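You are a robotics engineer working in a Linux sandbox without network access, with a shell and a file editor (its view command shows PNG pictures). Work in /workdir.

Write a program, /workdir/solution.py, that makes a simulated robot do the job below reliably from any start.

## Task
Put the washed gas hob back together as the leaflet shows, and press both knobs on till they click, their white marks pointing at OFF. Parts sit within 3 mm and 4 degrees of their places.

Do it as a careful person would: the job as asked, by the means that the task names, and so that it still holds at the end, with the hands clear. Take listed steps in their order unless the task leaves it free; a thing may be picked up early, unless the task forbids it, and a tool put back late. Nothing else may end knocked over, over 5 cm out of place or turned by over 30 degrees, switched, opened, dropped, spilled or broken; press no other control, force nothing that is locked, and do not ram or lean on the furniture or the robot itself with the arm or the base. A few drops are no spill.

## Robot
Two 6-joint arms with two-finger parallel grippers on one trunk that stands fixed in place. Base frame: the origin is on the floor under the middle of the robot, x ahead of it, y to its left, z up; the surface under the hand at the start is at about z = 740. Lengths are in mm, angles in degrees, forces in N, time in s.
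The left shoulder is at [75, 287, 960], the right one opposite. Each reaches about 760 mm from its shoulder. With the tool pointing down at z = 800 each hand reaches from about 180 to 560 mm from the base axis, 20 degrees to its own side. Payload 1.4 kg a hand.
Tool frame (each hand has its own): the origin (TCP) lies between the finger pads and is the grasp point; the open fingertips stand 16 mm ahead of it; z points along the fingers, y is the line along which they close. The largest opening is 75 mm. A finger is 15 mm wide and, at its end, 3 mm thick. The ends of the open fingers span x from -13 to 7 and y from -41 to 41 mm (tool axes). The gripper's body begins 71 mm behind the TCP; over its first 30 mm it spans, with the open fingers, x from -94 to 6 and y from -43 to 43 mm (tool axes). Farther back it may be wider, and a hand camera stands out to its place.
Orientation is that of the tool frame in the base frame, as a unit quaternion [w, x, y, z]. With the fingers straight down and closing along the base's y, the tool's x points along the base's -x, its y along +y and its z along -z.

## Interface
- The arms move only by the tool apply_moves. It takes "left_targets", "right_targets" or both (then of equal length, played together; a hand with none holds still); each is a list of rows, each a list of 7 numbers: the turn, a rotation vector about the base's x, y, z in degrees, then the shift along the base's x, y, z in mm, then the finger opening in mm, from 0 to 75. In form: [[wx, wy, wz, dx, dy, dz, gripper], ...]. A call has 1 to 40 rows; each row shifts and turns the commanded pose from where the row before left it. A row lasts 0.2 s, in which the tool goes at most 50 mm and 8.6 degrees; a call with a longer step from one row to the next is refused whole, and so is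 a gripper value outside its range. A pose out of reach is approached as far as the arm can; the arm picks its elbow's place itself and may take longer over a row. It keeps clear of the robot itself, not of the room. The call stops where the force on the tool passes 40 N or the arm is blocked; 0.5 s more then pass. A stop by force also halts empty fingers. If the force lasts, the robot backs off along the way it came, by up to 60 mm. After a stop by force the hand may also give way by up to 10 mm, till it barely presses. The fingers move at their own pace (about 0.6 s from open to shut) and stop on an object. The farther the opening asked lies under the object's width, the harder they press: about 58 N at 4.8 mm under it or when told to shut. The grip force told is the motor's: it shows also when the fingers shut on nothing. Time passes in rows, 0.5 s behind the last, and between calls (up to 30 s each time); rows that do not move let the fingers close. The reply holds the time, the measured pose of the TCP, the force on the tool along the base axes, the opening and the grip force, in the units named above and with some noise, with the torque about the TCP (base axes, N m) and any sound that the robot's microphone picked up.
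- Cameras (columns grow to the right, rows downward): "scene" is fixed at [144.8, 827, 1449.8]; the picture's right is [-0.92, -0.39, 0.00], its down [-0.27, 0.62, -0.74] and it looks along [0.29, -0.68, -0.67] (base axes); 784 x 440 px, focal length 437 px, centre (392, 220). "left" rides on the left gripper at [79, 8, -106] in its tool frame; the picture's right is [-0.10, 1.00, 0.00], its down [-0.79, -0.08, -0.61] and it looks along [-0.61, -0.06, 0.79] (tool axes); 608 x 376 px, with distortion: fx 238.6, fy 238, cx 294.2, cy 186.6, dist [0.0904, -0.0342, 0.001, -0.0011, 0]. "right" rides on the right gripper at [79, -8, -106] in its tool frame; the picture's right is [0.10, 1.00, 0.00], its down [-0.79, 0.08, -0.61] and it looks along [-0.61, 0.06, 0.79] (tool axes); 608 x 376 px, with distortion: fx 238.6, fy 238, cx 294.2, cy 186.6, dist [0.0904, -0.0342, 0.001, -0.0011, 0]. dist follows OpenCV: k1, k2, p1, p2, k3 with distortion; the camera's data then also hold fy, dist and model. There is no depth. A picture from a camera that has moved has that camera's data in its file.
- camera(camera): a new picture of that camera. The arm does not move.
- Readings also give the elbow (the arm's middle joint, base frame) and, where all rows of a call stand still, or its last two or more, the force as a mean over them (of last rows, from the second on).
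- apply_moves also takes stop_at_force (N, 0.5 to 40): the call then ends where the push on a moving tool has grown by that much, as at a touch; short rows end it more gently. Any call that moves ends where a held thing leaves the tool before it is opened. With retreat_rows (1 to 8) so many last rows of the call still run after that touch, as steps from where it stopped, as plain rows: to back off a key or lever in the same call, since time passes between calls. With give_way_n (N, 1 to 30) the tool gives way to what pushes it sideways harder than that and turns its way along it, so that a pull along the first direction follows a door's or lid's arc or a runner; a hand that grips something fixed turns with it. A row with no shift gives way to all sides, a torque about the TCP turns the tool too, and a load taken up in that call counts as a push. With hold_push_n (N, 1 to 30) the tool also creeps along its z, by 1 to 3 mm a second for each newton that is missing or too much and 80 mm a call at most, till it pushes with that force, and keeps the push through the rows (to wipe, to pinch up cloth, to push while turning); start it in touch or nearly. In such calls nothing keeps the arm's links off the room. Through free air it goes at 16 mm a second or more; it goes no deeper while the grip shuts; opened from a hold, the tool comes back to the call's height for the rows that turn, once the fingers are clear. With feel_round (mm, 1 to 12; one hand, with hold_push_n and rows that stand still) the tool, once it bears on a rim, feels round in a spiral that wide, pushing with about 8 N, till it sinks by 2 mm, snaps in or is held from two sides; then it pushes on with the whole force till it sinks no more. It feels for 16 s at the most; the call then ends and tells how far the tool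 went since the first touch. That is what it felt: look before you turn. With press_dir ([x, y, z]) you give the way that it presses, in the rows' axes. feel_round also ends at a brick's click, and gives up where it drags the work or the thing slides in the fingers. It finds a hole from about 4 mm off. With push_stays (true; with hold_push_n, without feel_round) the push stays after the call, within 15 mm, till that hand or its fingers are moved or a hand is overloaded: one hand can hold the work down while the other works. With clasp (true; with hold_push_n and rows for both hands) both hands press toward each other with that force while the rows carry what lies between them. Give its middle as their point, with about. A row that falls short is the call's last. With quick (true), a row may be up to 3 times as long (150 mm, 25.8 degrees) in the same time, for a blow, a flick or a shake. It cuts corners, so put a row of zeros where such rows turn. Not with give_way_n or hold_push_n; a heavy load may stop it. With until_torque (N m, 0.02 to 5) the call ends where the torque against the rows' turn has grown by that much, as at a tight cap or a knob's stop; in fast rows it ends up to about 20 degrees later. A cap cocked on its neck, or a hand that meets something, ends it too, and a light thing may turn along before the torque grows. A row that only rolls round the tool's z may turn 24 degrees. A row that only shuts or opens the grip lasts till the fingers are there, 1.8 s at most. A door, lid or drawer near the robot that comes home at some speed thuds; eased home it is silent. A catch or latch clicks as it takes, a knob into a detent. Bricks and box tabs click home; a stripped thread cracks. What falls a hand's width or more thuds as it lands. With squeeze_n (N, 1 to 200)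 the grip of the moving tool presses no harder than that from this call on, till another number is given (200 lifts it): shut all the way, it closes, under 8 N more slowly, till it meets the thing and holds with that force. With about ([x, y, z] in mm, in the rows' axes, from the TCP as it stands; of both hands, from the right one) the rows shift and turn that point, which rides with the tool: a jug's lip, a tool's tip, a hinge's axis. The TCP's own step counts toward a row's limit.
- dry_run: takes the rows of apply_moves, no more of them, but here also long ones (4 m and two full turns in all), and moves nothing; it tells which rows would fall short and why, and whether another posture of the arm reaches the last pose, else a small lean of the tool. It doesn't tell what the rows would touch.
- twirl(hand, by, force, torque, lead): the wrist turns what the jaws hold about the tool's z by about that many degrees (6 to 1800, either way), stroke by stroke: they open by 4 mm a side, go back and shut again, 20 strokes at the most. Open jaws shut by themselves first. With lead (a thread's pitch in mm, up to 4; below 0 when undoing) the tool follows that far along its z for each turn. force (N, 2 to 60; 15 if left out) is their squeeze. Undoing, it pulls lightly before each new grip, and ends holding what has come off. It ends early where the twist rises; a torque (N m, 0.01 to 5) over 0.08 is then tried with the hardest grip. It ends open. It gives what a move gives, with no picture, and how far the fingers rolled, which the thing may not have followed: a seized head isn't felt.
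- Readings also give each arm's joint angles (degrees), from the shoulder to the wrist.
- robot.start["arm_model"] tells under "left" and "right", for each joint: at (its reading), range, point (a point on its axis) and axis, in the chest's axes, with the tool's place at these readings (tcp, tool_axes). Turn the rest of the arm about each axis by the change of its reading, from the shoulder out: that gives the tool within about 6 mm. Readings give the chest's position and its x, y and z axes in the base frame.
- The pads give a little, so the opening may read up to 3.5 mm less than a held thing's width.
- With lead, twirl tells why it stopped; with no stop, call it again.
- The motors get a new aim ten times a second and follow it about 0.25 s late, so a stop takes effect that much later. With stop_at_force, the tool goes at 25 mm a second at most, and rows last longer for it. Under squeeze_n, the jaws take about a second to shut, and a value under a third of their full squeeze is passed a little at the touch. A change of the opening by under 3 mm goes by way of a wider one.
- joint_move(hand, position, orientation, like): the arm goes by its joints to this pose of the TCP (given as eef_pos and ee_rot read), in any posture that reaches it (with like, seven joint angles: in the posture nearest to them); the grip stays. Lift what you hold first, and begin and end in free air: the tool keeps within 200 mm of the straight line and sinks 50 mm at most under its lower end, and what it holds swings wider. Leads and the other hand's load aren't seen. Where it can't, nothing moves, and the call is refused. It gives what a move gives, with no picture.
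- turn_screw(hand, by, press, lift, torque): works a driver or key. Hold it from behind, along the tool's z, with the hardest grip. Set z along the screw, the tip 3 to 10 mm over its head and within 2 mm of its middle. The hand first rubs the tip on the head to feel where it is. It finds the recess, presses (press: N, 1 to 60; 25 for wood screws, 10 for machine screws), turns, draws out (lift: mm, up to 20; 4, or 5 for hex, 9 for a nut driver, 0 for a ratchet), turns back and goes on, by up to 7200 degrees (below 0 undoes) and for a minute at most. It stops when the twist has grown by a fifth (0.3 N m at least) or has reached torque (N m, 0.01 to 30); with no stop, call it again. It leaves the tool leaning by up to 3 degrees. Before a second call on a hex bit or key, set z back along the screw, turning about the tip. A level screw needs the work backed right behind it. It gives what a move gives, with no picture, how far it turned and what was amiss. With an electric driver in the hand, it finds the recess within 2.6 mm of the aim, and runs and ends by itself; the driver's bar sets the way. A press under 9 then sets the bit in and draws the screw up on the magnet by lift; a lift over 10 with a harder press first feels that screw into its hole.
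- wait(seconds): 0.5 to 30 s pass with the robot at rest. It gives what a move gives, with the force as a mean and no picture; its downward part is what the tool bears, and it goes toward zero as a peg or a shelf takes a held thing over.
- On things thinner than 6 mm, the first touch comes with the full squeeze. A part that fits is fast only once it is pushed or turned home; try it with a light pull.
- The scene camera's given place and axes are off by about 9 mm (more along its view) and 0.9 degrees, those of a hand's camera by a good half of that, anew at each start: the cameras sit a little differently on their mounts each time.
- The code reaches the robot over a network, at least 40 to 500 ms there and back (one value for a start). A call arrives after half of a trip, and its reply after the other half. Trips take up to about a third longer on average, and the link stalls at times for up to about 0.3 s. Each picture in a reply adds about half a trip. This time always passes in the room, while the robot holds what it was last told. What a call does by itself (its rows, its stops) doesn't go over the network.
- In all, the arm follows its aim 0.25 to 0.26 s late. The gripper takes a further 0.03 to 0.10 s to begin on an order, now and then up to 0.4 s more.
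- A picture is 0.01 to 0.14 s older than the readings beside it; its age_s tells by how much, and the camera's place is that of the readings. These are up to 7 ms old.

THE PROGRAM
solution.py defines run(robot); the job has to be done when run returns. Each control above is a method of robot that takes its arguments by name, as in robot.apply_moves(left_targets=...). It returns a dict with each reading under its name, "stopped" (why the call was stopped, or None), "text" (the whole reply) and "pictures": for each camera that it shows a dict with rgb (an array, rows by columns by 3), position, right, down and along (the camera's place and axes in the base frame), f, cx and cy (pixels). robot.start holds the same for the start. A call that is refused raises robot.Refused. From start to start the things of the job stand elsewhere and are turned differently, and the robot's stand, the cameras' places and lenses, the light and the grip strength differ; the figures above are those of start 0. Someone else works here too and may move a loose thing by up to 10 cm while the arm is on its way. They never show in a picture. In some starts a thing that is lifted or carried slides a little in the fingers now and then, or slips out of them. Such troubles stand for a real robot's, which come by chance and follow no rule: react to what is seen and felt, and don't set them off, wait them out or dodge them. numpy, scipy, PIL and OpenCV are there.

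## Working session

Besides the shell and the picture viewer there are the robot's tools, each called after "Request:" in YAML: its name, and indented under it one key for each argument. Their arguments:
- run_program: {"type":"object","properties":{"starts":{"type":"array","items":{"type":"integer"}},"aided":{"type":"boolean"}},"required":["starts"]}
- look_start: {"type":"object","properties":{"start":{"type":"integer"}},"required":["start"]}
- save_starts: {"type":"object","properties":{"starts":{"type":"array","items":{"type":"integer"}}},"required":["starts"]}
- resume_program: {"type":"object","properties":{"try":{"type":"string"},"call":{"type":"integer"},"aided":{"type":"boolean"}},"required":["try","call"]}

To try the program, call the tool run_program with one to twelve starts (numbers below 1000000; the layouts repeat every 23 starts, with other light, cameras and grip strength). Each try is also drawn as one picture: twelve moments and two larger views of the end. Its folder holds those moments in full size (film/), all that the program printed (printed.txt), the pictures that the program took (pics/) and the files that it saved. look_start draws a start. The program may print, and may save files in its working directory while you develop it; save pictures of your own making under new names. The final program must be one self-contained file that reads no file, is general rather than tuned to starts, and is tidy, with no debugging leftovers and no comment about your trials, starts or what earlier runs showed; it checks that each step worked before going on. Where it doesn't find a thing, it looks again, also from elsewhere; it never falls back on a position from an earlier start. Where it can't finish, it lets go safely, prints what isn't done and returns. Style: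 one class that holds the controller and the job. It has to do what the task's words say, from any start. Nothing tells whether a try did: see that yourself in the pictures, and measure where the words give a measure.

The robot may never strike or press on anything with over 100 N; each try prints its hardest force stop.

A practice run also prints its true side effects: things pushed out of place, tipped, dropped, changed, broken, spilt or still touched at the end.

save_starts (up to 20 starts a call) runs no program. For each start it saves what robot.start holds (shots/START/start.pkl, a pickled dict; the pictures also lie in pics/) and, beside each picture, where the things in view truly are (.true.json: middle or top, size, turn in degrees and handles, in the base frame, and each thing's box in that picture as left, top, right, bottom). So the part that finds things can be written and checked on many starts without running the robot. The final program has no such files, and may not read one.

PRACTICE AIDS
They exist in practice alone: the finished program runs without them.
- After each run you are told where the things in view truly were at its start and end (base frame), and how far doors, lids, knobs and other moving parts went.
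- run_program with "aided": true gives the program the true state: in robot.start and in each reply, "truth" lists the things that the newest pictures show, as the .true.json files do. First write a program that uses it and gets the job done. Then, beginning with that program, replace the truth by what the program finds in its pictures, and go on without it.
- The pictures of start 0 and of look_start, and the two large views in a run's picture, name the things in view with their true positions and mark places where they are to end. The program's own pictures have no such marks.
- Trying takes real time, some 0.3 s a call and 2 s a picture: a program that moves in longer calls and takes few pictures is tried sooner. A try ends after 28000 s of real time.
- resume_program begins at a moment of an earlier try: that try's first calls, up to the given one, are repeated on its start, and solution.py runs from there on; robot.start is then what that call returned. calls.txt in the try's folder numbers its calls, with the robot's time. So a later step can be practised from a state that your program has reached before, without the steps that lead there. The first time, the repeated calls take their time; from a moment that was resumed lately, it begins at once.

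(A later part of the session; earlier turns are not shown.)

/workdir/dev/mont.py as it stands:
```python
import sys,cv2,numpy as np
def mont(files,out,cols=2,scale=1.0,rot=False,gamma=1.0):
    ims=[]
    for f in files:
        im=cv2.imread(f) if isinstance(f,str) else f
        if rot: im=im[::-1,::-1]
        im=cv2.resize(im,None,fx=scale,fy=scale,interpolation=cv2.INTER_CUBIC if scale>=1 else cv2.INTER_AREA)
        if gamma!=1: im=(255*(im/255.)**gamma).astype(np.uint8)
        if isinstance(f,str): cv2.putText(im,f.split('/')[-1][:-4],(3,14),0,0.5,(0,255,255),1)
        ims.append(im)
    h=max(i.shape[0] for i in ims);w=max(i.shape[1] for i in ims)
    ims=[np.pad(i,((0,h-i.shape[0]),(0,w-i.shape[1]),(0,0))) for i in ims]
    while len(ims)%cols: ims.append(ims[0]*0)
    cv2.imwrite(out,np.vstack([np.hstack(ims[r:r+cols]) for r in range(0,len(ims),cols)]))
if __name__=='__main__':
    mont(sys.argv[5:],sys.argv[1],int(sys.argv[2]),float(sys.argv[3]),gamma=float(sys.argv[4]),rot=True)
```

```bash
cd /workdir; sed -n 450,616p dev/job.py
```

```text
                if (on_table and found.quality > .5) if level == TABLE else (on_hob and found.quality > .65):
                    quality = found.quality * share_in_frame(view, kind.model, found.place) - distance / 3000
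                    if quality > .2:
                        yield SimpleNamespace(kind=kind, place=place, seat=None, flat=level == TABLE, quality=quality)

    def collect(self, views, kinds, levels=(TABLE,), earlier=()):
        """Adds the missing parts, the clearest first, from what these pictures show and from an earlier list."""
        seen = [part for view in views if view for kind in kinds if self.missing(kind) for level in levels
                for part in self.sightings(view, kind, level)]
        for part in earlier:
            part.quality *= .8
        for part in sorted([*seen, *earlier], key=lambda part: -part.quality):
            if self.missing(part.kind) and self.is_free(part.kind, part.place, share=.7):
                self.parts.append(part)
                self.wall = min(self.wall, part.place[1, 3] - min(part.kind.radius, 70) - 10)

    def missing(self, kind):
        return len(kind.seats) - sum(part.kind is kind for part in self.parts)

    def is_free(self, kind, place, but=None, share=1.0):
        """Whether a part of this kind would lie clear of the loose parts here, by this share of their two radii."""
        return all(np.linalg.norm((part.place - place)[:2, 3]) / share
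                   > min(part.kind.radius, 75) + min(kind.radius, 75)
                   for part in self.parts if part is not but and part.seat is None)

    def search(self, kind, near=None):
        """Looks for a missing part: round its last place, then everywhere, taking stock of all loose parts anew."""
        def view_of(point, swing):
            return self.look_at(min(self.arms, key=lambda arm: np.linalg.norm(arm.shoulder - point)), point, 300, swing)

        levels = TABLE, TABLE + PLATE_HEIGHT
        for swing in (0, 30, -30) * (near is not None):
            self.collect([view_of(near, swing)], [kind], {*levels, levels[1] + kind.seats[0][2, 3]})
            if not self.missing(kind):
                return
        for swing, outward, away in ((20, 60, -50), (-20, -40, 50), (0, 70, 20)):
            views = [view_of(apply(self.front, ((x + outward) * side, y + away, z)), swing * side)
                     for side in (1, -1) for x, y, z, *_ in SURVEY[2:]]
            loose = [part for part in self.parts if part.seat is None]
            self.parts = [part for part in self.parts if part.seat is not None]
            self.collect(views, KINDS, levels, loose)
            if not self.missing(kind):
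                return
        raise RuntimeError(f"a {kind.name} is not to be found")

    def forget(self, part):
        """Drops a part that has gone from the list, so that it is searched for."""
        self.parts = [other for other in self.parts if other is not part]
        self.lost_at = part.place[:3, 3]

    def track(self, view, part, span=10):
        """Measures a lying part anew, and tells whether it could, since the robot itself may be in the way."""
        if view is None or share_in_sight(view, part.kind.model, inv(view.camera) @ part.place, view.robot[-1:]) < .5:
            return False
        others, place = self.scenery(view, but=part), inv(view.camera) @ part.place
        found = self.examine(view, part.kind, place, others, LYING_FLAT if part.flat else LYING_ANYHOW, known=True)
        if found.quality < .6:
            again = self.sight(view, slopes(view, view.robot, part.kind.brass), part.kind, place, span, others)
            found = clearest([found, again])
            if part.kind.brass and self.overturned(view, part.kind, place, others) > max(found.quality + .2, .6):
                raise RuntimeError(f"the {part.kind.name} lies upside down")
        if found.quality < .35:
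            self.forget(part)
            raise RuntimeError(f"the {part.kind.name} is not where it was")
        part.place = view.camera @ found.place
        return True

    def overturned(self, view, kind, place, others):
        """How well the picture shows a part lying upside down about this pose in the camera."""
        place = place @ pose((0, 0, kind.height), rot([np.pi, 0, 0]))
        return clearest(self.examine(view, kind, place @ pose((x, y, 0)), others, reaches=(8, 5, 3, 2, 2), known=True)
                        for x in (-6, 0, 6) for y in (-6, 0, 6)).quality

    def track_load(self, view):
        """Measures how the held part sits in the fingers; it may have slid between the pads or turned about them."""
        arm, kind = view.arm, view.arm.load.kind
        others, place = self.scenery(view, but=arm.load), view.tool @ arm.first_grip

        def moved(x):
            return nudged(pose(PAD), x) @ inv(pose(PAD)) @ arm.first_grip

        rates = jacobian(moved, np.zeros(6))
        steady, loose = (np.linalg.inv(rates @ np.linalg.inv(give) @ rates.T)
                         for give in (spread(.6, 1.2), spread((3, .7, 4), (3, 8, 3))))
        found = self.examine(view, kind, place, others, steady, start=view.tool @ arm.grip, known=True)
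        if found.quality < .85 * arm.best_quality:
            starts = [view.tool @ moved(np.array([x, 0, z, 0, np.radians(turn), 0]))
                      for x, z, turn in ((0, 0, 0), (0, 5, 0), (4, 3, 0), (-4, 3, 0), (0, 0, 10), (0, 0, -10))]
            slid = clearest(self.examine(view, kind, place, others, loose, (9, 6, 4, 3, 2, 2), start, known=True)
                            for start in starts)
            # A gleaming part looks nearer than it is, so a slide upward needs better proof.
            risen = view.camera[2, :3] @ (apply(slid.place @ inv(arm.first_grip), PAD) - apply(view.tool, PAD))
            if slid.quality > max(found.quality + np.interp(risen, [.5, 3], [.12, .4]), .5):
                found, arm.first_grip = slid, inv(view.tool) @ slid.place
        if found.quality > .4:
            arm.grip, arm.best_quality = inv(view.tool) @ found.place, max(found.quality, .95 * arm.best_quality)

    # ------------------------------------------------------------ planning

    def grasp_costs(self, part, place, any_bearing=False):
        """The strain of each grasp of the part at this place, by arm, grip, tilt and bearing."""
        kind = part.kind
        costs = np.full((2, len(kind.grips), len(TILTS), len(BEARINGS)), np.inf)
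        for a, arm in enumerate(self.arms):
            outward = np.degrees(np.arctan2(*(place[:3, 3] - arm.shoulder)[1::-1]))
            usable = np.abs(wrap(yaw_of(place) + BEARINGS - outward)) < 110
            if kind.period == 90 and not any_bearing:
                usable &= BEARINGS % 90 == 0
            for g, grip in enumerate(kind.grips):
                tools = [grasp_pose(kind, place[:3, 3], yaw_of(place) + bearing, tilt, grip)
                         for tilt in TILTS for bearing in BEARINGS[usable]]
                strains = self.strain(arm, tools, place[:3, 3], kind.opening, part)
                costs[a, g][:, usable] = strains.reshape(len(TILTS), -1)
        return costs + ((np.array(TILTS)[:, None] - 12) / 35) ** 2

    def plan(self, part, seat):
        """Chooses the grasp and the part's next pose: its seat, or a spot from which it can be gripped better."""
        kind, count = part.kind, len(BEARINGS)
        turned = (np.arange(count)[:, None] + np.arange(count)) % count

        def carries(start, end):
            return start[..., None] + end[..., turned]      # by arm, grip, tilt, bearing and turn

        still_to_turn = np.where(BEARINGS % (kind.period or 10) == 0, 0, np.inf)
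        here, there = self.grasp_costs(part, part.place), self.grasp_costs(part, seat)
        for a, azimuth, tilt in self.tried:
            here[a] += 4 * np.exp(-(wrap(yaw_of(part.place) + BEARINGS - azimuth) / 20) ** 2
                                  - ((np.array(TILTS)[:, None] - tilt) / 15) ** 2)
        there += np.maximum(-5 - np.array(TILTS)[:, None], 0) / 7       # leaning back, the camera judges heights badly
        options = [(carries(here, there) + still_to_turn, seat)]
        if options[0][0].min() > RELAY_COST + 2:
            spots = [place for radius, place in self.spots if radius > kind.radius - 15] + [part.place]
            spots += [self.hob @ pose((0, SPINDLES[0][1], 0))] * int(kind.radius < 35)
            for spot in spots:
                if self.is_free(kind, spot, but=part, share=1.2) or spot is part.place:
                    spot = pose(spot[:3, 3])
                    between = self.grasp_costs(part, spot, any_bearing=True)
                    onward = (carries(between, there).min((0, 1, 2, 3)) + still_to_turn[turned]).min(1)
                    options.append((carries(here, between) + onward + RELAY_COST, spot))
        costs, site = min(options, key=lambda option: option[0].min())
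        if np.isinf(costs.min()):
            raise RuntimeError(f"no grasp brings the {kind.name} to its place")
        a, g, t, b, turn = np.unravel_index(costs.argmin(), costs.shape)
        self.tried.append((a, yaw_of(part.place) + BEARINGS[b], TILTS[t]))
        return SimpleNamespace(arm=self.arms[a], grip=kind.grips[g], tilt=TILTS[t], bearing=BEARINGS[b],
                               target=site @ pose(yaw=BEARINGS[turn]), final=site is seat, cost=costs.min())

    # ------------------------------------------------------------ handling

    @staticmethod
    def is_gripped(arm, part):
        return max(part.kind.width - 5, 1.5) < arm.width < part.kind.width + 3

    def pick(self, part, plan):
        arm, kind, planned = plan.arm, part.kind, part.place

        def grasp(height=0.0):
            azimuth = yaw_of(part.place) + plan.bearing
            return lifted(grasp_pose(kind, part.place[:3, 3], azimuth, plan.tilt, plan.grip), height)

        def follow(view, span):
            seen = self.track(view, part, span)
            change = inv(planned) @ part.place
            if np.linalg.norm(change[:3, 3]) > 20 or abs(yaw_of(change)) > 12:
                raise RuntimeError(f"the {kind.name} lies elsewhere than planned")
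            return seen
```

```bash
cd /workdir; grep -E "PLAN|TROUBLE|SEATED|SEARCH|RECOVER|SLID|heard|PRESSED|INSTALL|WALK|END|leant" runs/043_start211/log.txt | cut -c1-220; cat dev/models.py
```

```text
31 76 INSTALL drip ring 0 real 175 cpu 43
31 76 PLAN drip ring left grip (0, -51.4, 15) tilt 11 az 20 -> -59 cost 0.6 final [523.8  58.4 791. ] 1.2s
40 122   load q 0.43 0.57 SLID [1.4 0.6 2.9 | 2.6 1.2 0.0] 
51 144 SEATED drip ring True [-0.1 0.7 -0.2 | 0.0 0.1 -0.0]
51 144 INSTALL drip ring 1 real 233 cpu 45
51 144 PLAN drip ring right grip (0, 51.4, -15) tilt 11 az 0 -> 41 cost 0.4 final [ 528.  -127.6  791. ] 0.5s
62 172   load q 0.22 0.63 SLID [1.6 0.0 3.5 | -3.1 -0.3 0.0] off [-1.3 -3.5 46.6 | -2.9 -0.0 -0.5]
79 195 SEATED drip ring True [1.1 0.1 -0.5 | -0.1 0.1 -0.0]
79 195 INSTALL large burner crown 0 real 288 cpu 49
79 195 PLAN large burner crown left grip (0, 0, 0) tilt 45 az -80 -> -29 cost 2.9 final [523.8  58.4 802. ] 0.2s
107 250 SEATED large burner crown True [-0.1 -0.3 0.6 | -0.1 0.1 0.0]
107 250 INSTALL small burner crown 0 real 362 cpu 51
107 250 PLAN small burner crown right grip (0, 0, 0) tilt 40 az 70 -> 21 cost 2.8 final [ 528.  -127.6  802. ] 0.3s
137 308 SEATED small burner crown True [0.4 0.2 0.7 | 0.2 -0.0 0.0]
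137 308 INSTALL large burner cap 0 real 433 cpu 54
137 308 PLAN large burner cap left grip (0, 0, 0) tilt 20 az -20 -> -39 cost 4.1 final [523.8  58.4 814. ] 0.3s
156 346 SEATED large burner cap True [0.2 0.1 0.2 | -0.0 -0.0 0.0]
156 346 INSTALL small burner cap 0 real 504 cpu 56
156 346 PLAN small burner cap right grip (0, 0, 0) tilt 20 az 70 -> 21 cost 1.6 final [ 528.  -127.6  814. ] 0.2s
177 389 SEATED small burner cap False [-0.0 -3.3 -1.7 | 2.8 -0.5 0.0]
177 389 PLAN small burner cap right grip (0, 0, 0) tilt 20 az 31 -> 21 cost 1.3 final [ 528.  -127.6  814. ] 0.2s
191 407   load q 0.11 0.58 SLID [0.3 0.9 2.6 | 7.0 -1.7 -0.0] off [1.7 3.4 16.4 | 7.9 -2.0 -0.2]
212 438   load q 0.00 0.53 SLID [0.1 1.1 0.3 | 4.9 -0.7 0.0] off [-6.5 -9.5 14.6 | 6.1 -0.9 0.1]
227 462   load q 0.27 0.52 SLID [0.3 -0.8 -0.3 | -4.9 0.1 0.0] off [-7.5 -35.1 14.9 | -3.7 -0.1 -0.1]
229 465   load q 0.00 0.54 SLID [0.1 1.0 0.4 | 5.0 -1.0 0.0] off [-5.3 -8.8 14.1 | 6.2 -1.2 0.3]
237 477   load q 0.34 0.55 SLID [0.1 -1.3 0.1 | -4.9 0.2 -0.0] off [-9.0 -36.1 13.3 | -4.1 0.1 0.2]
239 480   load q 0.34 0.56 SLID [0.2 1.2 0.4 | 5.8 -1.1 0.0] off [-4.4 -13.8 18.1 | 6.9 -1.3 -0.0]
265 519   load q 0.32 0.52 SLID [0.1 0.1 -1.8 | -1.1 0.4 -0.0] off [-7.9 -37.8 12.9 | -0.2 0.2 -0.1]
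281 545 TROUBLE the small burner cap does not go down into its place
281 545 RECOVER left None 73.5
281 545 RECOVER right small burner cap 43.4
290 562 PLAN small burner cap right grip (0, 0, 0) tilt 20 az -50 -> 21 cost 1.8 final [ 528.  -127.6  814. ] 0.2s
313 605 SEATED small burner cap True [0.3 0.1 0.0 | -0.0 0.1 0.0]
313 605 INSTALL pan support 0 real 997 cpu 78
313 605 PLAN pan support left grip (-47, 0, 0) tilt 20 az 12 -> 1 cost 1.1 final [523.8  58.4 791. ] 0.0s
336 647 SEATED pan support True [0.5 -0.6 -0.5 | 0.1 0.0 0.1]
336 647 INSTALL pan support 1 real 1062 cpu 82
336 647 PLAN pan support right grip (-47, 0, 0) tilt 11 az -75 -> 1 cost 1.1 final [ 528.  -127.6  791. ] 0.0s
369 705 SEATED pan support True [-0.2 -0.2 -0.4 | 0.0 -0.1 -0.4]
369 705 INSTALL knob bezel 0 real 1139 cpu 86
369 705 PLAN knob bezel left grip (0, 0, 0) tilt 40 az -40 -> -39 cost 2.1 final [401.9  55.6 791. ] 0.3s
388 744 SEATED knob bezel True [0.2 0.0 0.2 | 0.2 0.1 -0.0]
388 744 INSTALL knob bezel 1 real 1187 cpu 89
388 744 PLAN knob bezel right grip (0, 0, 0) tilt 20 az 40 -> 21 cost 0.4 final [ 406.  -130.3  791. ] 0.3s
409 782 SEATED knob bezel True [0.5 -0.1 0.0 | 0.1 0.1 -0.0]
409 782 INSTALL hob knob 0 real 1245 cpu 91
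409 782 PLAN hob knob left grip (0, 0, 0) tilt 3 az -114 -> 61 cost 3.3 final [401.9  55.6 800. ] 0.3s
431 834   REPLY ['heard: snap']
431 834 PRESSED True [0.22, -0.06, 12.65]
435 840 SEATED hob knob True [-0.1 -0.1 0.0 | -0.0 -0.2 0.1]
435 840 INSTALL hob knob 1 real 1320 cpu 94
435 840 PLAN hob knob right grip (0, 0, 0) tilt 11 az 35 -> 1 cost 1.1 final [ 406.  -130.3  800. ] 0.3s
457 881   REPLY ['heard: snap']
457 881 PRESSED True [-0.06, -1.09, 11.82]
461 887 SEATED hob knob True [-0.1 0.1 -0.1 | 0.1 -0.0 0.0]
461 887 RECOVER left None 47.2
461 887 RECOVER right None 47.2
463 891 WALK 1 [0.0 0.0 0.0 | 0.0 0.0 0.0]
465 898 END real 1380s cpu 98
from geo import *
# ---------------------------------------------------------------- the hob and its parts

TABLE, PLATE_HEIGHT = 740.0, 51.0
HOB_HALF = np.array([190.0, 122.5])

# The hob's frame: the origin in the middle of its plate, x to the right and y to the back, as in the leaflet.
BURNERS = [(-93.0, 36.0), (93.0, 36.0)]
SPINDLES = [(-93.0, -86.0), (93.0, -86.0)]
SOCKETS = np.array([(x + 66 * i, y + 66 * j) for x, y in BURNERS for i, j in ((1, 1), (-1, 1), (-1, -1), (1, -1))])
HOB = solid(box(PLATE, (-187, 187), (-120, 120), (-39, 0), pitch=9),
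            *[lathe(METAL, [(24, 0), (24, 17.5), (22.5, 19), (bore + 1, 19), (bore, 18), (bore, 0)], at, (2, 3, 5))
              for at, bore in zip(BURNERS, (16.2, 11.55))],
            *[lathe(BLACK, [(9.3, 0), (9.3, 6.4), (5.1, 6.4), (5.1, 0)], at) for at in SOCKETS],
            *[lathe([METAL, METAL, BRASS, BRASS], [(12.4, 0), (11, 7), (3, 7), (3, 21.7), (0, 21.7)], at)
              for at in SPINDLES])

RING = solid(lathe([BLACK, BLACK, GLOSS, BLACK, GLOSS, BLACK],
                   [(25.1, 0), (51.7, 0), (56, 16), (52.8, 16), (48.9, 3), (25.1, 3), (25.1, 0)], faint=(6,)))
BEZEL = solid(lathe(METAL, [(13, 0), (20, 0), (19, 9), (13, 9), (13, 0)], faint=(0,)))
KNOB = solid(lathe(BLACK, [(0, 0), (16.85, 0), (15.7, 17.35), (0, 17.35)]),
             hull(BLACK, [(i * x, j * y, z) for i in (1, -1) for j in (1, -1) for x, y, z in (
                 (5.35, 13.7, 17.35), (4.15, 14.9, 17.35),
                 (5.35, 13.7, 28.6), (4.15, 14.9, 28.6), (4.15, 13.7, 29.8))], pitch=1.5),
             box(WHITE, (-2.15, 2.15), (1.9, 13.65), (29.25, 30), pitch=1.2))
SUPPORT = solid(*[body for yaw in range(0, 360, 90) for body in (
    box(BLACK, (-69.6, 69.6), (62.3, 69.6), (25.4, 33.6), yaw, pitch=4),
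    box(BLACK, (-3, 3), (34.6, 69.3), (35.3, 49.5), yaw),
    lathe(BLACK, [(0, 0), (2.5, 0), (3.9, 2), (3.9, 25.4)], apply(pose(yaw=yaw), (66, 66, 0))[:2], faint=(3,)))])


def crown(radius, spigot, bore):
    profile = [(bore, 0), (spigot, 0), (spigot, 8.2), (radius, 8.2), (radius, 19), (bore, 19), (bore, 0)]
    return solid(lathe(BRASS, profile, faint=(0, 2)))


def cap(radius, spigot):
    profile = [(0, 0), (spigot, 0), (spigot, 7.1), (radius, 7.1), (radius, 14.8), (.6 * radius, 15.8), (0, 16.5)]
    return solid(lathe(BLACK, profile, faint=(2, 5)))


def kind(name, model, weight, seats, level, engage, width, tip, grips=((0, 0, 0),), period=0):
    """One kind of part, with its weight in newtons.

    seats, level: where its underside belongs, in the hob's frame.
    engage: how far above that it first meets its seat.
    width, tip, grips: its width between the fingers, how high the fingertips stand over its underside,
        and the spots where it can be gripped (ahead and to the left of its middle, as the hand faces; the hand's roll).
    period: the turn after which it looks the same; 0 for a round part.
    """
    return SimpleNamespace(name=name, model=model, weight=weight, seats=[pose((*at, level)) for at in seats],
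                           engage=engage, width=width, tip=tip, grips=grips, period=period, brass="crown" in name,
                           height=model.points[:, 2].max(), radius=np.hypot(*model.points[:, :2].T).max(),
                           opening=min(width + (22 if width > 10 else 16), 75))


KINDS = [
    kind("drip ring", RING, 1.1, BURNERS, 0, 19, 3.5, 5.5, grips=((0, 51.4, -15), (0, -51.4, 15))),
    kind("large burner crown", crown(29, 15.2, 12.7), 1.5, BURNERS[:1], 11, 8, 58, 7),
    kind("small burner crown", crown(22, 10.5, 8.4), 1.0, BURNERS[1:], 11, 8, 44, 9.7),
    kind("large burner cap", cap(29.3, 12), 1.6, BURNERS[:1], 23, 7, 59, 7.8),
    kind("small burner cap", cap(22.3, 7.6), 1.0, BURNERS[1:], 23, 7, 45, 7.8),
    kind("pan support", SUPPORT, 4.4, BURNERS, 0, 6.5, 6, 32, grips=((-47, 0, 0),), period=90),
    kind("knob bezel", BEZEL, 0.3, SPINDLES, 0, 7, 40, 1.5),
    kind("hob knob", KNOB, 0.4, SPINDLES, 9, 13, 33, 5, period=360),
]
STEPS = [(kind, index) for kind in KINDS for index in range(len(kind.seats))]


def hob_guesses(view, others):
    """Poses of the hob in the camera that would explain eight dark spots as its sockets."""
    camera, spots = view.camera, dark_spots(view, others)
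    rays = np.c_[spots, np.ones(len(spots))] @ camera[:3, :3].T
    flat = (rays[:, 0] + 1j * rays[:, 1]) * (camera[2, 3] - TABLE - PLATE_HEIGHT) / np.maximum(-rays[:, 2], .05)
    sockets, matches = SOCKETS @ [1, 1j], {}
    for i, j in np.argwhere(np.abs(np.abs(flat[:, None] - flat) - 135) < 35):
        for k in range(4):
            laid = flat[i] + (sockets - sockets[k]) * (flat[j] - flat[i]) / (sockets[(k + 1) % 4] - sockets[k])
            gaps = np.abs(laid[:, None] - flat)
            nearest = tuple(np.where(gaps.min(1) < 20, gaps.argmin(1), -1))
            matches[nearest] = max(np.maximum(1 - (gaps.min(1) / 25) ** 2, 0).sum(), matches.get(nearest, 0))
    guesses = []
    for nearest in map(np.array, sorted(matches, key=matches.get, reverse=True)[:4]):
        if (nearest >= 0).sum() >= 4:
            points = np.c_[SOCKETS, np.full(8, 4.0)][nearest >= 0]
            _, turn, at = cv2.solvePnP(points, spots[nearest[nearest >= 0]], np.eye(3), None, flags=cv2.SOLVEPNP_SQPNP)
            guess = pose(at.ravel(), rot(turn.ravel()))
            guesses += [guess, guess @ pose((0, 2 * BURNERS[0][1], 0), yaw=180)]
    return guesses


def mark_fits(view, place):
    """Whether the picture allows a knob's white mark to be on that end of its bar where this pose has it."""
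    p = apply(place, [[(x, end * y, 30) for x in (-1, 0, 1) for y in (5, 8, 11)] for end in (1, -1)])
    here, opposite = sample(view.grey, pixels(view, p[..., :2] / p[..., 2:])).mean(1)
    return here > opposite - 10


def colour_fits(view, kind, place, others):
    """Whether the picture shows this kind's colour where the part would be."""
    if kind.model is SUPPORT:
        return True
    steps = np.linspace(-1.5, 1.5, 21) * kind.radius
    p = apply(place, [(x, y, kind.height / 2) for x in steps for y in steps])
    xy = p[:, :2] / np.maximum(p[:, 2:], 1)
    xy = xy[in_frame(view, pixels(view, xy))]
    own, other = cast_all([(kind.model, place)], xy)[0], cast_all(others, xy)[0]
    if (own < other).sum() < 5 or np.isinf(own).sum() < 5:
        return False
    rgb = sample(view.rgb, pixels(view, xy)[None])[0]
    red, green, blue = np.median(rgb[own < other], axis=0) / np.percentile(rgb[np.isinf(own)], 70, axis=0)
    if kind.model is BEZEL and green < .4 or kind.model is KNOB and green > .55:
        return False
    return kind.brass == (red - blue > .16 * (red + blue) + .03)
```

```bash
cd /workdir; dev/lg 043_start211 362 460 | cut -c1-200 | head -150; cat /tmp/v.py /tmp/full.py dev/off.py dev/lg
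```

```text
362 drive [0.8 0.6 0.] err [-0.1 -0.3 0.] bias [0. -0.2 0.3 -0.5 -0.1 -0.1]
363 look 150 right hob 0.85 257 innov [0.1 -0.5 0.1 | 0 0 0.0]
363 load q 0.83 0.00 [0 0.6 0.3 | 0.1 -0.7 -0.4] off [0.5 -2.1 14.6 | -0.9 -0.3 -0.3]
364 press [-2.2 -1.3 -19.4] err [1. 0.7 4.7] bias [0. -0.2 0.3 -0.5 -0.1 -0.1] F [0.2 0.5 -0.8]
365 look 151 right hob 0.86 231 innov [-0.3 0.5 -0.3 | -0.1 -0.1 0.0]
365 load q 0.66 0.66 [0.1 0.6 0.3 | 0.1 -0.7 -0.4] off [0 -0.3 -0.7 | 0.1 0 -0.4]
367 fingers 20 19.9 moved [-0. -0. -0.1]
368 drive [0.1 -0.1 42.4] err [-0.7 -0.1 -3.3] bias [0. -0.2 0. -0.3 -0.1 -0.1]
369 look 152 right hob 0.88 280 innov [-0.5 -0.4 0.1 | 0 -0.1 0.0]
369 examine pan support q 0.64 share 0.80 n 218 [-0.2 -0.2 -0.4 | 0 -0.1 -0.4]
369 examine pan support q 0.64 share 0.79 n 217 [-0.2 -0.3 -0.5 | 0 0 -0.4]
369 SEATED pan support True [-0.2 -0.2 -0.4 | 0 -0.1 -0.4]
369 INSTALL knob bezel 0 real 1139 cpu 86
369 PLAN knob bezel left grip (0, 0, 0) tilt 40 az -40 -> -39 cost 2.1 final [401.9 55.6 791.] 0.3s
370 cross right [220. -372.3 1020.] err [2.2 -0.7 1.4]
371 cross left [312.2 25.8 793.6] err [1.3 -2.3 1.9]
372 look 153 left hob 0.86 272 innov [0.5 0.8 -0.4 | 0 0 -0.1]
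372 examine knob bezel q 0.81 share 0.81 n 101 [-0.2 0.9 0.5 | 0 0 -0.0]
373 drive [-1.9 2.1 -19.3] err [0.6 0.2 1.2] bias [0.1 -0.1 0.1 -0.2 -0. 0.]
374 drive [0.3 0.7 -18.9] err [-0.2 -1.3 0.9] bias [0.1 -0. 0.1 -0.2 -0. 0.]
375 look 154 left hob 0.83 67 innov [0 -0.1 0.4 | 0 0 0.0]
375 examine knob bezel q 0.85 share 0.85 n 95 [-0.1 -0.2 0.2 | 0.1 0.2 -0.0]
376 fingers 0 37.4 moved [0.3 0.2 -0.]
377 drive [-1.3 -1.2 25.] err [2. 2.4 -1.4] bias [0.1 -0.1 0.1 -0.2 -0. 0.]
378 look 155 left hob 0.86 198 innov [0.1 -0.2 0.1 | 0.1 0 0.0]
378 load q 0.84 0.00 [0.1 -0.1 0.7 | -0.1 -0.1 0.0] 
378 PUT knob bezel True
379 cross left [396.8 59.6 840.4] err [1.9 -0.9 2.]
380 look 156 left hob 0.88 354 innov [-0.6 -0.1 -0.2 | 0 -0.1 0.1]
380 load q 0.99 0.00 [0.1 -0.2 0.7 | -0.2 -0.1 0.0] off [2.0 -1.5 34.6 | -0.3 -0.4 0.0]
381 drive [1.3 1.3 -19.7] err [-0.8 -1.8 1.5] bias [0.1 -0. 0.2 -0.2 -0. 0.]
382 look 157 left hob 0.80 298 innov [-0.1 0.1 0.3 | 0 0 0.0]
382 load q 0.84 0.00 [0.1 -0.1 0.7 | -0.1 -0.1 0.0] off [3.1 -2.1 16.3 | -0.6 -1.1 -0.0]
383 press [-4.3 1.4 -22.1] err [2.3 -0.1 6.3] bias [0.1 -0. 0.2 -0.2 -0. 0.] F [-1.1 2.3 7.9]
384 look 158 left hob 0.87 351 innov [0 0.1 -0.1 | 0 0 -0.0]
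384 load q 0.76 0.80 [0.1 -0.1 0.6 | 0 -0.1 0.0] off [1.0 -0.4 0.5 | 0 -0.3 -0.0]
386 fingers 54 53.5 moved [0.7 -0.4 0.1]
387 drive [-0.1 0.1 32.3] err [-1.7 1.8 -2.7] bias [0.1 -0.1 0.1 -0.1 -0. 0.]
388 look 159 left hob 0.88 344 innov [0.3 0 0.2 | 0 0 -0.0]
388 examine knob bezel q 0.83 share 0.83 n 76 [0.2 0 0.2 | 0.2 0.1 0.0]
388 examine knob bezel q 0.82 share 0.82 n 75 [0.4 -0.1 0.1 | 0.2 0.1 -0.0]
388 SEATED knob bezel True [0.2 0 0.2 | 0.2 0.1 -0.0]
388 INSTALL knob bezel 1 real 1187 cpu 89
388 PLAN knob bezel right grip (0, 0, 0) tilt 20 az 40 -> 21 cost 0.4 final [406. -130.3 791.] 0.3s
389 cross left [220. 362.3 1020.] err [-0.7 -0. -1.5]
390 cross right [299.3 -111.2 794.1] err [0.6 1. 2.5]
391 look 160 right hob 0.82 109 innov [0.2 -0.3 -0.1 | 0 0 0.0]
391 examine knob bezel q 0.88 share 0.88 n 112 [0.3 0.7 0.3 | 0.1 -0.1 0.0]
392 drive [-0.3 0. -20.3] err [0.7 0.6 1.4] bias [0. -0.1 -0. -0.2 -0.1 -0.1]
393 drive [-0.9 -0.4 -18.9] err [0.4 0. 0.3] bias [0. -0. -0. -0.2 -0.1 -0.1]
394 look 161 right hob 0.81 58 innov [0 0.1 -0.3 | 0 0 -0.0]
394 examine knob bezel q 0.76 share 0.76 n 96 [0.1 -0.2 0.2 | 0.1 -0.2 0.0]
395 fingers 0 38.1 moved [0.1 0.1 -0.1]
396 drive [-0.2 0.2 25.1] err [1.2 0.6 0.] bias [0. -0.1 0.1 -0.2 -0.1 -0.1]
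397 look 162 right hob 0.83 107 innov [0.4 -0.4 0.1 | 0 0 0.1]
397 load q 0.91 0.00 [0 0.1 0 | 0.1 -0.2 -0.0] 
397 PUT knob bezel True
398 cross right [402.5 -131.8 842.2] err [0.6 0.6 0.6]
399 look 163 right hob 0.88 324 innov [-0.3 1.8 -0.1 | -0.1 0 -0.3]
399 load q 0.89 0.00 [0 0 0 | 0.1 -0.3 0.0] off [-0.5 2.3 32.8 | 0.1 -0.4 0.3]
400 drive [1.8 0.2 -17.9] err [2. -0.8 1.6] bias [0.1 -0. 0.2 -0.2 -0.1 -0.1]
401 look 164 right hob 0.89 307 innov [-0.3 -1.3 0.3 | 0.1 0 0.2]
401 load q 0.81 0.00 [0 0 0 | 0 -0.2 -0.0] off [4.6 2.5 16.5 | 0.9 -0.7 -0.3]
401 trim [-1.9 0.8] None
402 drive [-1.5 0. -0.2] err [-0.2 0.4 0.2] bias [0.1 -0. 0.2 -0.2 0. -0.1]
403 look 165 right hob 0.90 313 innov [0.1 -0.3 0.1 | 0 0 0.0]
403 load q 0.84 0.00 [0 0 0 | -0.1 -0.2 0.0] off [3.0 2.1 16.3 | 0.9 -0.3 -0.2]
404 press [-3.6 -2.5 -22.1] err [2.2 1.6 5.] bias [0.1 -0. 0.2 -0.2 0. -0.1] F [0.2 0.7 4.2]
405 look 166 right hob 0.91 297 innov [-0.1 0.2 -0.3 | -0.1 0 -0.0]
405 load q 0.67 0.68 [-0.1 0 -0.1 | 0.1 0.1 0.0] off [1.4 0.6 -0.6 | 0.2 0.8 -0.2]
407 fingers 54 54.2 moved [-0.1 0.6 0.]
408 drive [-0.1 -0.3 32.4] err [-2.5 -0.4 -2.] bias [0.1 -0.1 0.1 -0.2 0. -0.1]
409 look 167 right hob 0.92 334 innov [0.3 0.3 0 | 0 0 -0.0]
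409 examine knob bezel q 0.88 share 0.88 n 95 [0.5 -0.1 0 | 0.1 0.1 -0.0]
409 examine knob bezel q 0.94 share 0.94 n 85 [1.5 0.7 -1.1 | 0.5 -0.9 0.0]
409 SEATED knob bezel True [0.5 -0.1 0 | 0.1 0.1 -0.0]
409 INSTALL hob knob 0 real 1245 cpu 91
409 PLAN hob knob left grip (0, 0, 0) tilt 3 az -114 -> 61 cost 3.3 final [401.9 55.6 800.] 0.3s
410 cross right [220. -372.3 1020.] err [1.2 0.8 0.1]
411 cross left [304.4 -39.2 814.3] err [2.7 2.1 0.7]
412 look 168 left hob 0.92 160 innov [-0.1 -0.7 -0.1 | 0.1 0 0.1]
412 examine hob knob q 0.97 share 0.97 n 147 [-0.8 1.0 0 | -0.1 -0.1 -0.4]
413 drive [-1.3 -2. -19.] err [-0.4 -2.8 1.5] bias [0. -0.1 0.2 -0.1 -0. 0.]
414 drive [-1.1 2. -36.2] err [0.8 -1.9 1.1] bias [0. 0. 0.2 0. -0. 0.]
415 look 169 left hob 0.79 75 innov [-0.1 0.1 -0.1 | 0 0 0.0]
415 examine hob knob q 0.93 share 0.93 n 151 [0.2 -0.1 0.6 | 0.1 -0.1 -0.6]
415 trim [-0.9 2.] None
416 drive [-2. 1.3 0.1] err [0.9 0.3 -0.2] bias [0. 0. 0.2 0. -0. 0.]
417 look 170 left hob 0.75 70 innov [0 0 0 | 0 0 -0.0]
417 examine hob knob q 0.89 share 0.89 n 147 [0 -0.1 0.2 | 0 -0.1 0.4]
418 fingers 0 31.5 moved [0. 0. 0.]
419 drive [-0.6 -0.3 24.9] err [-1.6 3.3 -2.9] bias [0. -0.1 0. -0. -0. 0.]
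420 look 171 left hob 0.80 84 innov [0.4 0.3 0.2 | 0 0 -0.1]
420 load q 0.82 0.00 [-0.5 0.3 0.5 | -0.1 -0.2 -0.1] 
420 PUT hob knob True
422 cross left [401. 53.9 859.6] err [1.3 -2.2 2.9]
423 look 172 left hob 0.93 210 innov [-0.6 0.1 -0.3 | 0 -0.1 -0.1]
423 load q 0.65 0.71 [-0.5 0.3 0.4 | 0 -0.2 0.0] off [1.8 1.7 41.1 | 0.7 -0.3 -0.0]
424 drive [0.6 0.7 -20.4] err [0.1 -0.5 1.4] bias [0. 0. 0.2 -0.1 -0. 0.]
425 look 173 left hob 0.88 161 innov [0.4 0 0 | 0 0 0.0]
425 load q 0.74 0.00 [-0.5 0.3 0.5 | -0.3 -0.2 -0.1] off [2.1 2.3 22.2 | 0.6 -0.6 -0.1]
426 press [-2.7 2.3 -24.] err [0.4 -0.6 3.] bias [0. 0. 0.2 -0.1 -0. 0.] F [1.3 -0.2 3.5]
427 press [-0.1 -0.2 -7.1] err [0.2 0. 7.1] bias [0. 0. 0.2 -0.1 -0. 0.] F [0. -0.4 3.9]
428 look 174 left hob 0.83 125 innov [-0.1 0.2 0 | 0 0 -0.0]
428 load q 0.67 0.00 [-0.4 0.2 0.5 | -0.3 -0.4 0.0] off [0.1 -0.5 1.2 | -0.7 0.1 -0.0]
431 REPLY ['heard: snap']
431 PRESSED True [0.22, -0.06, 12.65]
433 fingers 47 47.2 moved [0. 0. 0.]
434 drive [-0.2 0.2 49.7] err [-2.9 1.1 -3.8] bias [0. -0.1 0.1 -0.1 -0. 0.]
435 look 175 left hob 0.94 189 innov [-0.4 -0.5 0 | 0.1 0 -0.1]
435 examine hob knob q 0.97 share 0.97 n 147 [-0.1 -0.1 0 | 0 -0.2 0.1]
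435 examine hob knob q 0.98 share 0.98 n 147 [-0.1 -0.1 -0.1 | -0.1 -0.2 0.5]
435 examine hob knob q 0.98 share 0.98 n 147 [-0.1 -0.1 -0.1 | -0.1 -0.2 0.5]
435 examine hob knob q 0.98 share 0.98 n 147 [-0.1 -0.1 -0.1 | -0.1 -0.2 0.5]
435 SEATED hob knob True [-0.1 -0.1 0 | 0 -0.2 0.1]
435 INSTALL hob knob 1 real 1320 cpu 94
435 PLAN hob knob right grip (0, 0, 0) tilt 11 az 35 -> 1 cost 1.1 final [406. -130.3 800.] 0.3s
436 cross left [220. 362.3 1020.] err [1.7 0.1 0.8]
437 cross right [359.1 -305.7 814.6] err [0.2 -0.2 1.1]
438 look 176 right hob 0.62 70 innov [0.2 0.1 0.2 | 0 0 0.0]
438 examine hob knob q 0.90 share 0.90 n 112 [-0.2 0.1 0 | -0.1 -0.1 3.4]
439 drive [0. -0.7 -18.9] err [-0.1 2. 1.1] bias [0.1 0.1 -0. -0.2 0.1 -0.1]
440 drive [0.1 0.3 -36.1] err [0.9 -1.5 1.1] bias [0.1 0.1 0. -0.2 0.1 -0.1]
441 look 177 right hob 0.53 9 innov [-0.1 -0.1 -0.1 | 0 0 0.0]
441 examine hob knob q 0.87 share 0.87 n 103 [-0.2 -0.2 0 | 0.1 0.2 0.4]
442 fingers 0 31.8 moved [-0.6 0.2 -1.]
443 drive [0. -1. 25.] err [-0.8 0.8 -2.] bias [0.1 -0. -0. -0.1 0.1 -0.1]
444 look 178 right hob 0.71 29 innov [0 0 0 | 0 0 -0.0]
444 load q 0.61 0.63 [-0.1 0.1 0.1 | 0 0.5 -0.0] 
444 PUT hob knob True
445 cross right [403.4 -130.3 860.3] err [2. 0.5 1.4]
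446 look 179 right hob 0.89 290 innov [-0.2 0.2 -0.2 | -0.1 0 0.1]
446 load q 0.88 0.00 [-0.1 0.1 0.1 | 0.1 0.5 -0.2] off [-0.8 2.2 39.7 | 0.4 0.4 0.2]
447 drive [0.9 -1.1 -18.8] err [0.4 2.2 0.9] bias [0.1 -0.1 0.3 -0.2 0.1 -0.1]
448 look 180 right hob 0.90 255 innov [-0.2 -0.1 0 | 0 0 0.0]
448 load q 0.63 0.65 [-0.1 0.1 0.2 | 0.2 0.4 -0.2] off [-1.7 4.1 22.0 | 1.3 0.3 0.3]
448 trim [-1.2 -0.4] -0.3
449 drive [-1.1 -0.4 -0.] err [-0.2 1.1 0.2] bias [0.1 -0.1 0.3 -0.2 0.1 0.]
450 look 181 right hob 0.89 248 innov [0 0.1 0.2 | 0 0 -0.0]
450 load q 0.65 0.65 [-0.1 0.1 0.1 | 0.2 0.5 -0.1] off [-2.6 2.7 21.9 | 1.1 0.5 -0.1]
450 trim [0.2 -1.2] 0.1
451 drive [0.4 -0.7 -0.] err [0.2 -0.4 -0.2] bias [0.1 -0.1 0.3 -0.2 0.1 0.]
452 look 182 right hob 0.89 250 innov [0.1 -0.1 -0.1 | 0 0 0.0]
452 load q 0.64 0.66 [-0.1 0.1 0.1 | 0.2 0.4 -0.2] off [-1.2 3.2 21.7 | 1.3 0 -0.2]
453 press [-3.3 -1.7 -23.6] err [1.4 0.9 2.2] bias [0.1 -0.1 0.3 -0.2 0.1 0.] F [0.8 -0.6 2.6]
454 look 183 right hob 0.85 178 innov [-0.4 0 -0.4 | 0 0 0.0]
454 load q 0.72 0.00 [0 0.1 0.1 | 0 0.3 -0.0] off [0 1.0 0.6 | -0.4 -0.7 -0.1]
457 REPLY ['heard: snap']
457 PRESSED True [-0.06, -1.09, 11.82]
459 fingers 47 47.2 moved [0. -0.1 -0.1]
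import sys; sys.path.insert(0,'/workdir/dev')
from off import *
run=sys.argv[1]; ims=[]
for n in map(int,sys.argv[3:]):
    v=view(run,n); k=int(sys.argv[2]); i=[j for j,p in enumerate(v.d['parts']) if p[0]==k]; i=min(i,key=lambda j:np.linalg.norm(v.things[j][1][:3,3]-v.tool[:3,3]))
    m,p=v.things[i]; r=KINDS[k].radius*1.5
    ims.append(np.vstack([crop(v,p@pose((0,0,KINDS[k].height/2)),r,260),crop(v,p@pose((0,0,KINDS[k].height/2)),r,260,[(m,p)],others=v.hand)]))
cv2.imwrite('/tmp/p.png',np.hstack(ims))
import sys; sys.path.insert(0,'/workdir/dev')
from off import *
run=sys.argv[1]; ims=[]
for n in map(int,sys.argv[2:]):
    v=view(run,n); im=draw(v,v.hobthing+v.things,others=v.hand,k=2,crop=False); im=cv2.resize(im,None,fx=.65,fy=.65,interpolation=cv2.INTER_AREA); cv2.putText(im,str(n),(3,14),0,.5,(0,255,255),1); ims.append(im)
if len(ims)%2: ims.append(0*ims[0])
cv2.imwrite('/tmp/p.png',np.vstack([np.hstack(ims[i:i+2]) for i in range(0,len(ims),2)]))
"""Offline access to the views that debug.py saved."""
import sys,glob,pickle; sys.path.insert(0,'/workdir/dev')
from job import *
from util import draw,fitsize,bundle
from mont import mont
np.set_printoptions(precision=2,suppress=True,linewidth=200)
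def view(run,n):
    f=f'/workdir/runs/{run}/v/%03d'%n; d=pickle.load(open(f+'.pkl','rb')); rgb=cv2.imread(f+'.png')[...,::-1]
    v=develop({**d['lens'],'rgb':rgb}); v.raw=rgb; v.d=d; v.camera=d['camera']; v.tool=d['tool']; v.n=n; v.run=run
    v.hand=v.robot=[(fingers(round(d['width']*2)/2),v.tool),(HAND_BODY,v.tool),(BODY,inv(v.camera))]
    v.hobthing=[(HOB,inv(v.camera)@d['hob'])] if d['hob'] is not None else []
    v.things=[(KINDS[k].model,inv(v.camera)@p) for k,p,_,_ in d['parts']]
    return v
def views(run): return [view(run,int(f[-7:-4])) for f in sorted(glob.glob(f'/workdir/runs/{run}/v/[0-9]*.pkl'))]
def state(run,i=0): return pickle.load(open(sorted(glob.glob(f'/workdir/runs/{run}/v/state*.pkl'),key=lambda f:int(f.split('state')[-1][:-4]))[i],'rb'))
def crop(v,place,r,size=300,things=None,gamma=.7,others=()):
    uv=pixels(v,place[:2,3]/place[2,3]); s=r*240/place[2,3]+5; k=size/(2*s)
    im=(255*np.clip(v.rgb/200,0,1)**gamma).astype('u1')[...,::-1].copy()
    A=np.array([[-k,0,size/2+k*uv[0]],[0,-k,size/2+k*uv[1]]]); im=cv2.warpAffine(im,A,(size,size),flags=cv2.INTER_CUBIC)
    for i,(m,p) in enumerate(things or []):
        e=visible_edges(v,m,p,list(others)+[t for j,t in enumerate(things) if j!=i])
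        if len(e.points):
            for q,sn in zip(pixels(v,flatten(p,e.points,e.tangents)[0])@A[:,:2].T+A[:,2],e.sense): cv2.circle(im,(int(q[0]*8),int(q[1]*8)),9,(0,255,0) if sn else (255,0,255),-1,shift=3)
    cv2.putText(im,str(v.n),(3,14),0,.5,(0,255,255),1); return im
#!/bin/bash
# lg RUN from to [exclude-regex]
awk -v a=$2 -v b=$3 '$1>=a && $1<=b' /workdir/runs/$1*/log.txt | grep -v "joints allow" | grep -Ev "${4:-^xxxx}" | sed -E 's/^([0-9]+) [0-9]+ +/\1 /; s/ +/ /g; s/\[ /[/g; s/ \]/]/g; s/-0\.0 /0 /g; s/0\.0 /0 /g' | cut -c1-${W:-130}
```

```bash
cd /workdir; cat dev/debug.py; ls runs/043_start211 | head -30
```

```text
"""Development wrapper: logs, overlays, checkpoints."""
import sys,pickle,time,traceback,os,json
sys.path.insert(0,'/workdir/dev')
import job
from job import *
from util import draw
np.set_printoptions(precision=1,suppress=True,linewidth=200)
class Spy:
    def __init__(s,robot): s.r=robot; s.n=0; s.start=robot.start; s.Refused=robot.Refused; s.truth=None; s.t=0; s.last=None; s.log=None
    def __getattr__(s,k):
        f=getattr(s.r,k)
        def g(**a):
            r=f(**a); s.n+=1; s.truth=r.get('truth') or s.truth; s.t=r.get('t',s.t)
            if k=='camera': s.pic=r['pictures'][a['camera']]
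            else:
                s.last=r
                ex=[l for l in r['text'].split('\n') if not l.startswith(('t:','left_','right_','chest','stops so far','left joints','right joints'))]
                if ex and s.log: s.log('  REPLY',ex)
            return r
        return g
def d6(a,b):
    d=offset(a,b); return '[%.1f %.1f %.1f | %.1f %.1f %.1f]'%(*d[:3],*np.degrees(d[3:]))
class Dbg(HobAssembly):
    KEEP=True
    def new_arm(s,*a): return None if s.resumed else super().new_arm(*a)
    def __init__(s,robot,resume=None):
        s.resumed=resume; s.target=None; s.stop=None; s.f=open('log.txt','w'); s.t0=time.time(); s.nv=0; s.rec=[]; os.makedirs('v',exist_ok=True); s.quiet=False
        robot=Spy(robot); robot.log=s.log; super().__init__(robot)
        if resume: s.restore('/workdir/runs/%s/v/state%d.pkl'%resume,resume[1])
    def log(s,*a): print('%d %.0f'%(s.robot.n,s.robot.t),*a,file=s.f,flush=True)
    def look(s,arm):
        x0=arm.calibration.copy(); v=super().look(arm); s.nv+=1; v.n=s.nv; s.view=v
        h=getattr(v,'hob',None)
        inn=d6(true_tool(arm,v.q,x0),true_tool(arm,v.q,arm.calibration))
        s.log('look',v.n,arm.name,'hob',h and '%.2f %d'%(h.share,h.count),'innov',inn)
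        if s.KEEP:
            cv2.imwrite('v/%03d.png'%v.n,np.asarray(s.robot.pic['rgb'])[...,::-1])
            pickle.dump(dict(lens={k:w for k,w in s.robot.pic.items() if k!='rgb'},camera=v.camera,tool=v.tool,width=arm.width,hob=s.hob,arm=arm.name,q=v.q,play=arm.play,truth=s.robot.truth,
                parts=[(KINDS.index(p.kind) if False else [k.name for k in KINDS].index(p.kind.name),v.camera@v.tool@arm.grip if p is arm.load else p.place,p is arm.load,p.seat) for p in s.parts]),open('v/%03d.pkl'%v.n,'wb'))
        return v
    def drive(s,arm,w,pace=24,free=True):
        a=s.tool(arm); q0=arm.q; b0=arm.bias; super().drive(arm,w,pace,free); s.rec.append(dict(n=s.robot.n,side=arm.side,q0=q0,w=w,bias=b0,aim=inverse(0,arm.command),q=arm.q,pace=pace,free=free,load=arm.load and arm.load.kind.name,at=arm.load and arm.grip[:3,3])); g=true_tool(arm,w[-1],arm.calibration)
        if pace<18: s.log('  drive' if free else '  press',(g-a)[:3,3],'err',(s.tool(arm)-g)[:3,3],'bias',np.degrees(arm.bias),*(() if free else ('F',np.array(s.robot.last[arm.name+'_ft_force']))))
    def trim(s,arm,frame,shift,turn=None):
        s.log('  trim',shift,turn and round(turn,1)); super().trim(arm,frame,shift,turn)
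    def cross(s,arm,goal):
        super().cross(arm,goal); s.log('  cross',arm.name,goal[:3,3],'err',(s.tool(arm)-goal)[:3,3])
    def set_fingers(s,arm,o):
        a=s.tool(arm); super().set_fingers(arm,o); s.log('  fingers',o,arm.width,'moved',(s.tool(arm)-a)[:3,3])
    def examine(s,view,kind,place,others,*a,**k):
        f=super().examine(view,kind,place,others,*a,**k)
        s.ex=getattr(s,'ex',[])[-8:]+[f]
        if not s.quiet: s.log('  examine',kind.name,'q %.2f share %.2f n %d'%(f.quality,f.share,f.count),d6(place,f.place))
        return f
    def collect(s,*a,**k):
        s.quiet=True; t=time.time(); n=len(s.parts); super().collect(*a,**k); s.quiet=False
        for p in s.parts[n:]: s.log('  found',p.kind.name,p.place[:3,3],'yaw %.0f q %.2f'%(yaw_of(p.place),p.quality))
        s.log('collect %.1fs'%(time.time()-t),'missing',[k.name for k in KINDS if s.missing(k)])
    def plan(s,part,seat):
        t=time.time(); p=super().plan(part,seat)
        s.log('PLAN',part.kind.name,p.arm.name,'grip',p.grip,'tilt',p.tilt,'az %.0f -> %.0f'%(wrap(yaw_of(part.place)+p.bearing),wrap(yaw_of(p.target)+p.bearing)),'cost %.1f'%p.cost,'final' if p.final else 'RELAY',p.target[:3,3],'%.1fs'%(time.time()-t)); return p
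    def track_load(s,view):
        arm=view.arm; g=arm.grip; g0=arm.first_grip; s.quiet=True; s.ex=[]; super().track_load(view); s.quiet=False
        s.log('  load q','%.2f'%s.ex[0].quality,'%.2f'%max([0]+[f.quality for f in s.ex[1:]]),'SLID' if g0 is not arm.first_grip else '',d6(g0,arm.grip),'' if s.target is None else 'off '+d6(s.target,s.tool(arm)@arm.grip))
    def insert(s,arm,target):
        s.target=target; s.log('PUT',arm.load.kind.name,True)
        if s.drops and (arm.load.kind.name,s.index) not in s.dropped: s.dropped.add((arm.load.kind.name,s.index)); s.armed=True
        super().insert(arm,target); s.target=None
    drops=None; armed=False; dropped=set(); rng=np.random.default_rng(1)
    def send(s,arm,aims):
        if s.armed and arm.load is not None:
            s.armed=False; share=s.rng.uniform(*s.drops); super().send(arm,aims[:max(int(share*len(aims)),2)])
            s.log('DROP',arm.load.kind.name,'%.2f'%share,(s.tool(arm)@arm.grip)[:3,3]); s.set_fingers(arm,arm.width+8); s.set_fingers(arm,0)
            raise RuntimeError('dropped on purpose')
        super().send(arm,aims)
    def lay_down(s,arm,target):
        s.target=target; s.log('PUT',arm.load.kind.name,False); super().lay_down(arm,target); s.target=None
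    def press_home(s,arm):
        r=super().press_home(arm); s.log('PRESSED',r,s.robot.last.get(arm.name+'_mean force')); return r
    def recover(s,arm):
        s.log('RECOVER',arm.name,arm.load and arm.load.kind.name,arm.width); super().recover(arm)
    def search(s,kind,near=None):
        s.log('SEARCH',kind.name,near); super().search(kind,near)
    def advance(s,kind,index):
        try: return super().advance(kind,index)
        except RuntimeError as e: s.log('TROUBLE',e); raise
    def draw_near(s):
        s.save(); s.log('DRAW_NEAR')
        try: return super().draw_near()
        except RuntimeError as e: s.log('TROUBLE',e); raise
    def walk_hob(s,*a):
        s.save(); s.log('WALK',a[1],d6(s.front,a[0]))
        try: return super().walk_hob(*a)
        except RuntimeError as e: s.log('TROUBLE',e); raise
    def move_hob(s,c):
        super().move_hob(c); l=s.robot.last
        if s.home is not None: s.log('  hob',s.hob[:2,3],'%.1f'%yaw_of(s.hob),*[(np.array(l[a.name+'_ft_force']),a.width,np.degrees(inverse(0,a.command)-a.q),s.tool(a)[:3,3]) for a in s.arms if not a.parked])
    def pick(s,part,plan):
        s.target=None; super().pick(part,plan)
    def is_seated(s,arm,part,target):
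        r=super().is_seated(arm,part,target); s.log('SEATED',part.kind.name,r,d6(target,part.place)); return r
    def install(s,kind,index):
        s.index=index; s.save(); s.log('INSTALL',kind.name,index,'real %.0f cpu %.0f'%(time.time()-s.t0,time.process_time())); pickle.dump(s.rec,open('rec.pkl','wb'))
        if s.stop in ((kind.name,index),kind.name): raise KeyboardInterrupt
        return super().install(kind,index)
    def save(s):
        names=[k.name for k in KINDS]
        st=dict(arms=[{k:v for k,v in vars(a).items()} for a in s.arms],parts=[{**vars(p),'kind':names.index(p.kind.name)} for p in s.parts],hob=s.hob,front=s.front,spots=s.spots,wall=s.wall,home=s.home)
        if all(a.load is None for a in s.arms): pickle.dump(st,open('v/state%d.pkl'%s.robot.n,'wb'))
    def restore(s,path,n):
        st=pickle.load(open(path,'rb')); s.robot.n=n
        s.arms=[SimpleNamespace(**{'finger_sightings':9,'astray':False,**a}) for a in st['arms']]; s.parts=[SimpleNamespace(**{'flat':p['seat'] is None,**p,'kind':KINDS[p['kind']]}) for p in st['parts']]
        s.hob,s.front,s.spots,s.wall=st['hob'],st['front'],st['spots'],st.get('wall',-460); s.home=st.get('home',s.front); s.home=s.home@pose(yaw=0 if s.home[0,1]>0 else 180)
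def run(robot,stop=None,resume=None,drops=None):
    d=Dbg(robot,resume); d.stop=stop; d.drops=drops; d.rng=np.random.default_rng(int(abs(robot.start['left_eef_pos'][0])*10))
    if resume:
        d.survey=lambda:None; del STEPS[:sum(p.seat is not None for p in d.parts)]
    try: d.run()
    except KeyboardInterrupt: pass
    except Exception: d.log(traceback.format_exc()); print(traceback.format_exc()[-600:])
    d.log('END real %.0fs cpu %.0f'%(time.time()-d.t0,time.process_time())); pickle.dump(d.rec,open('rec.pkl','wb'))
    for a in d.arms: d.log(a.name,np.degrees(a.calibration[:18]).round(2).tolist(),a.calibration[18:21],np.degrees(a.calibration[21:24]),a.calibration[24:27],a.calibration[36])
calls.txt
film
film.png
log.txt
pics
printed.txt
rec.pkl
solution.py
v
```

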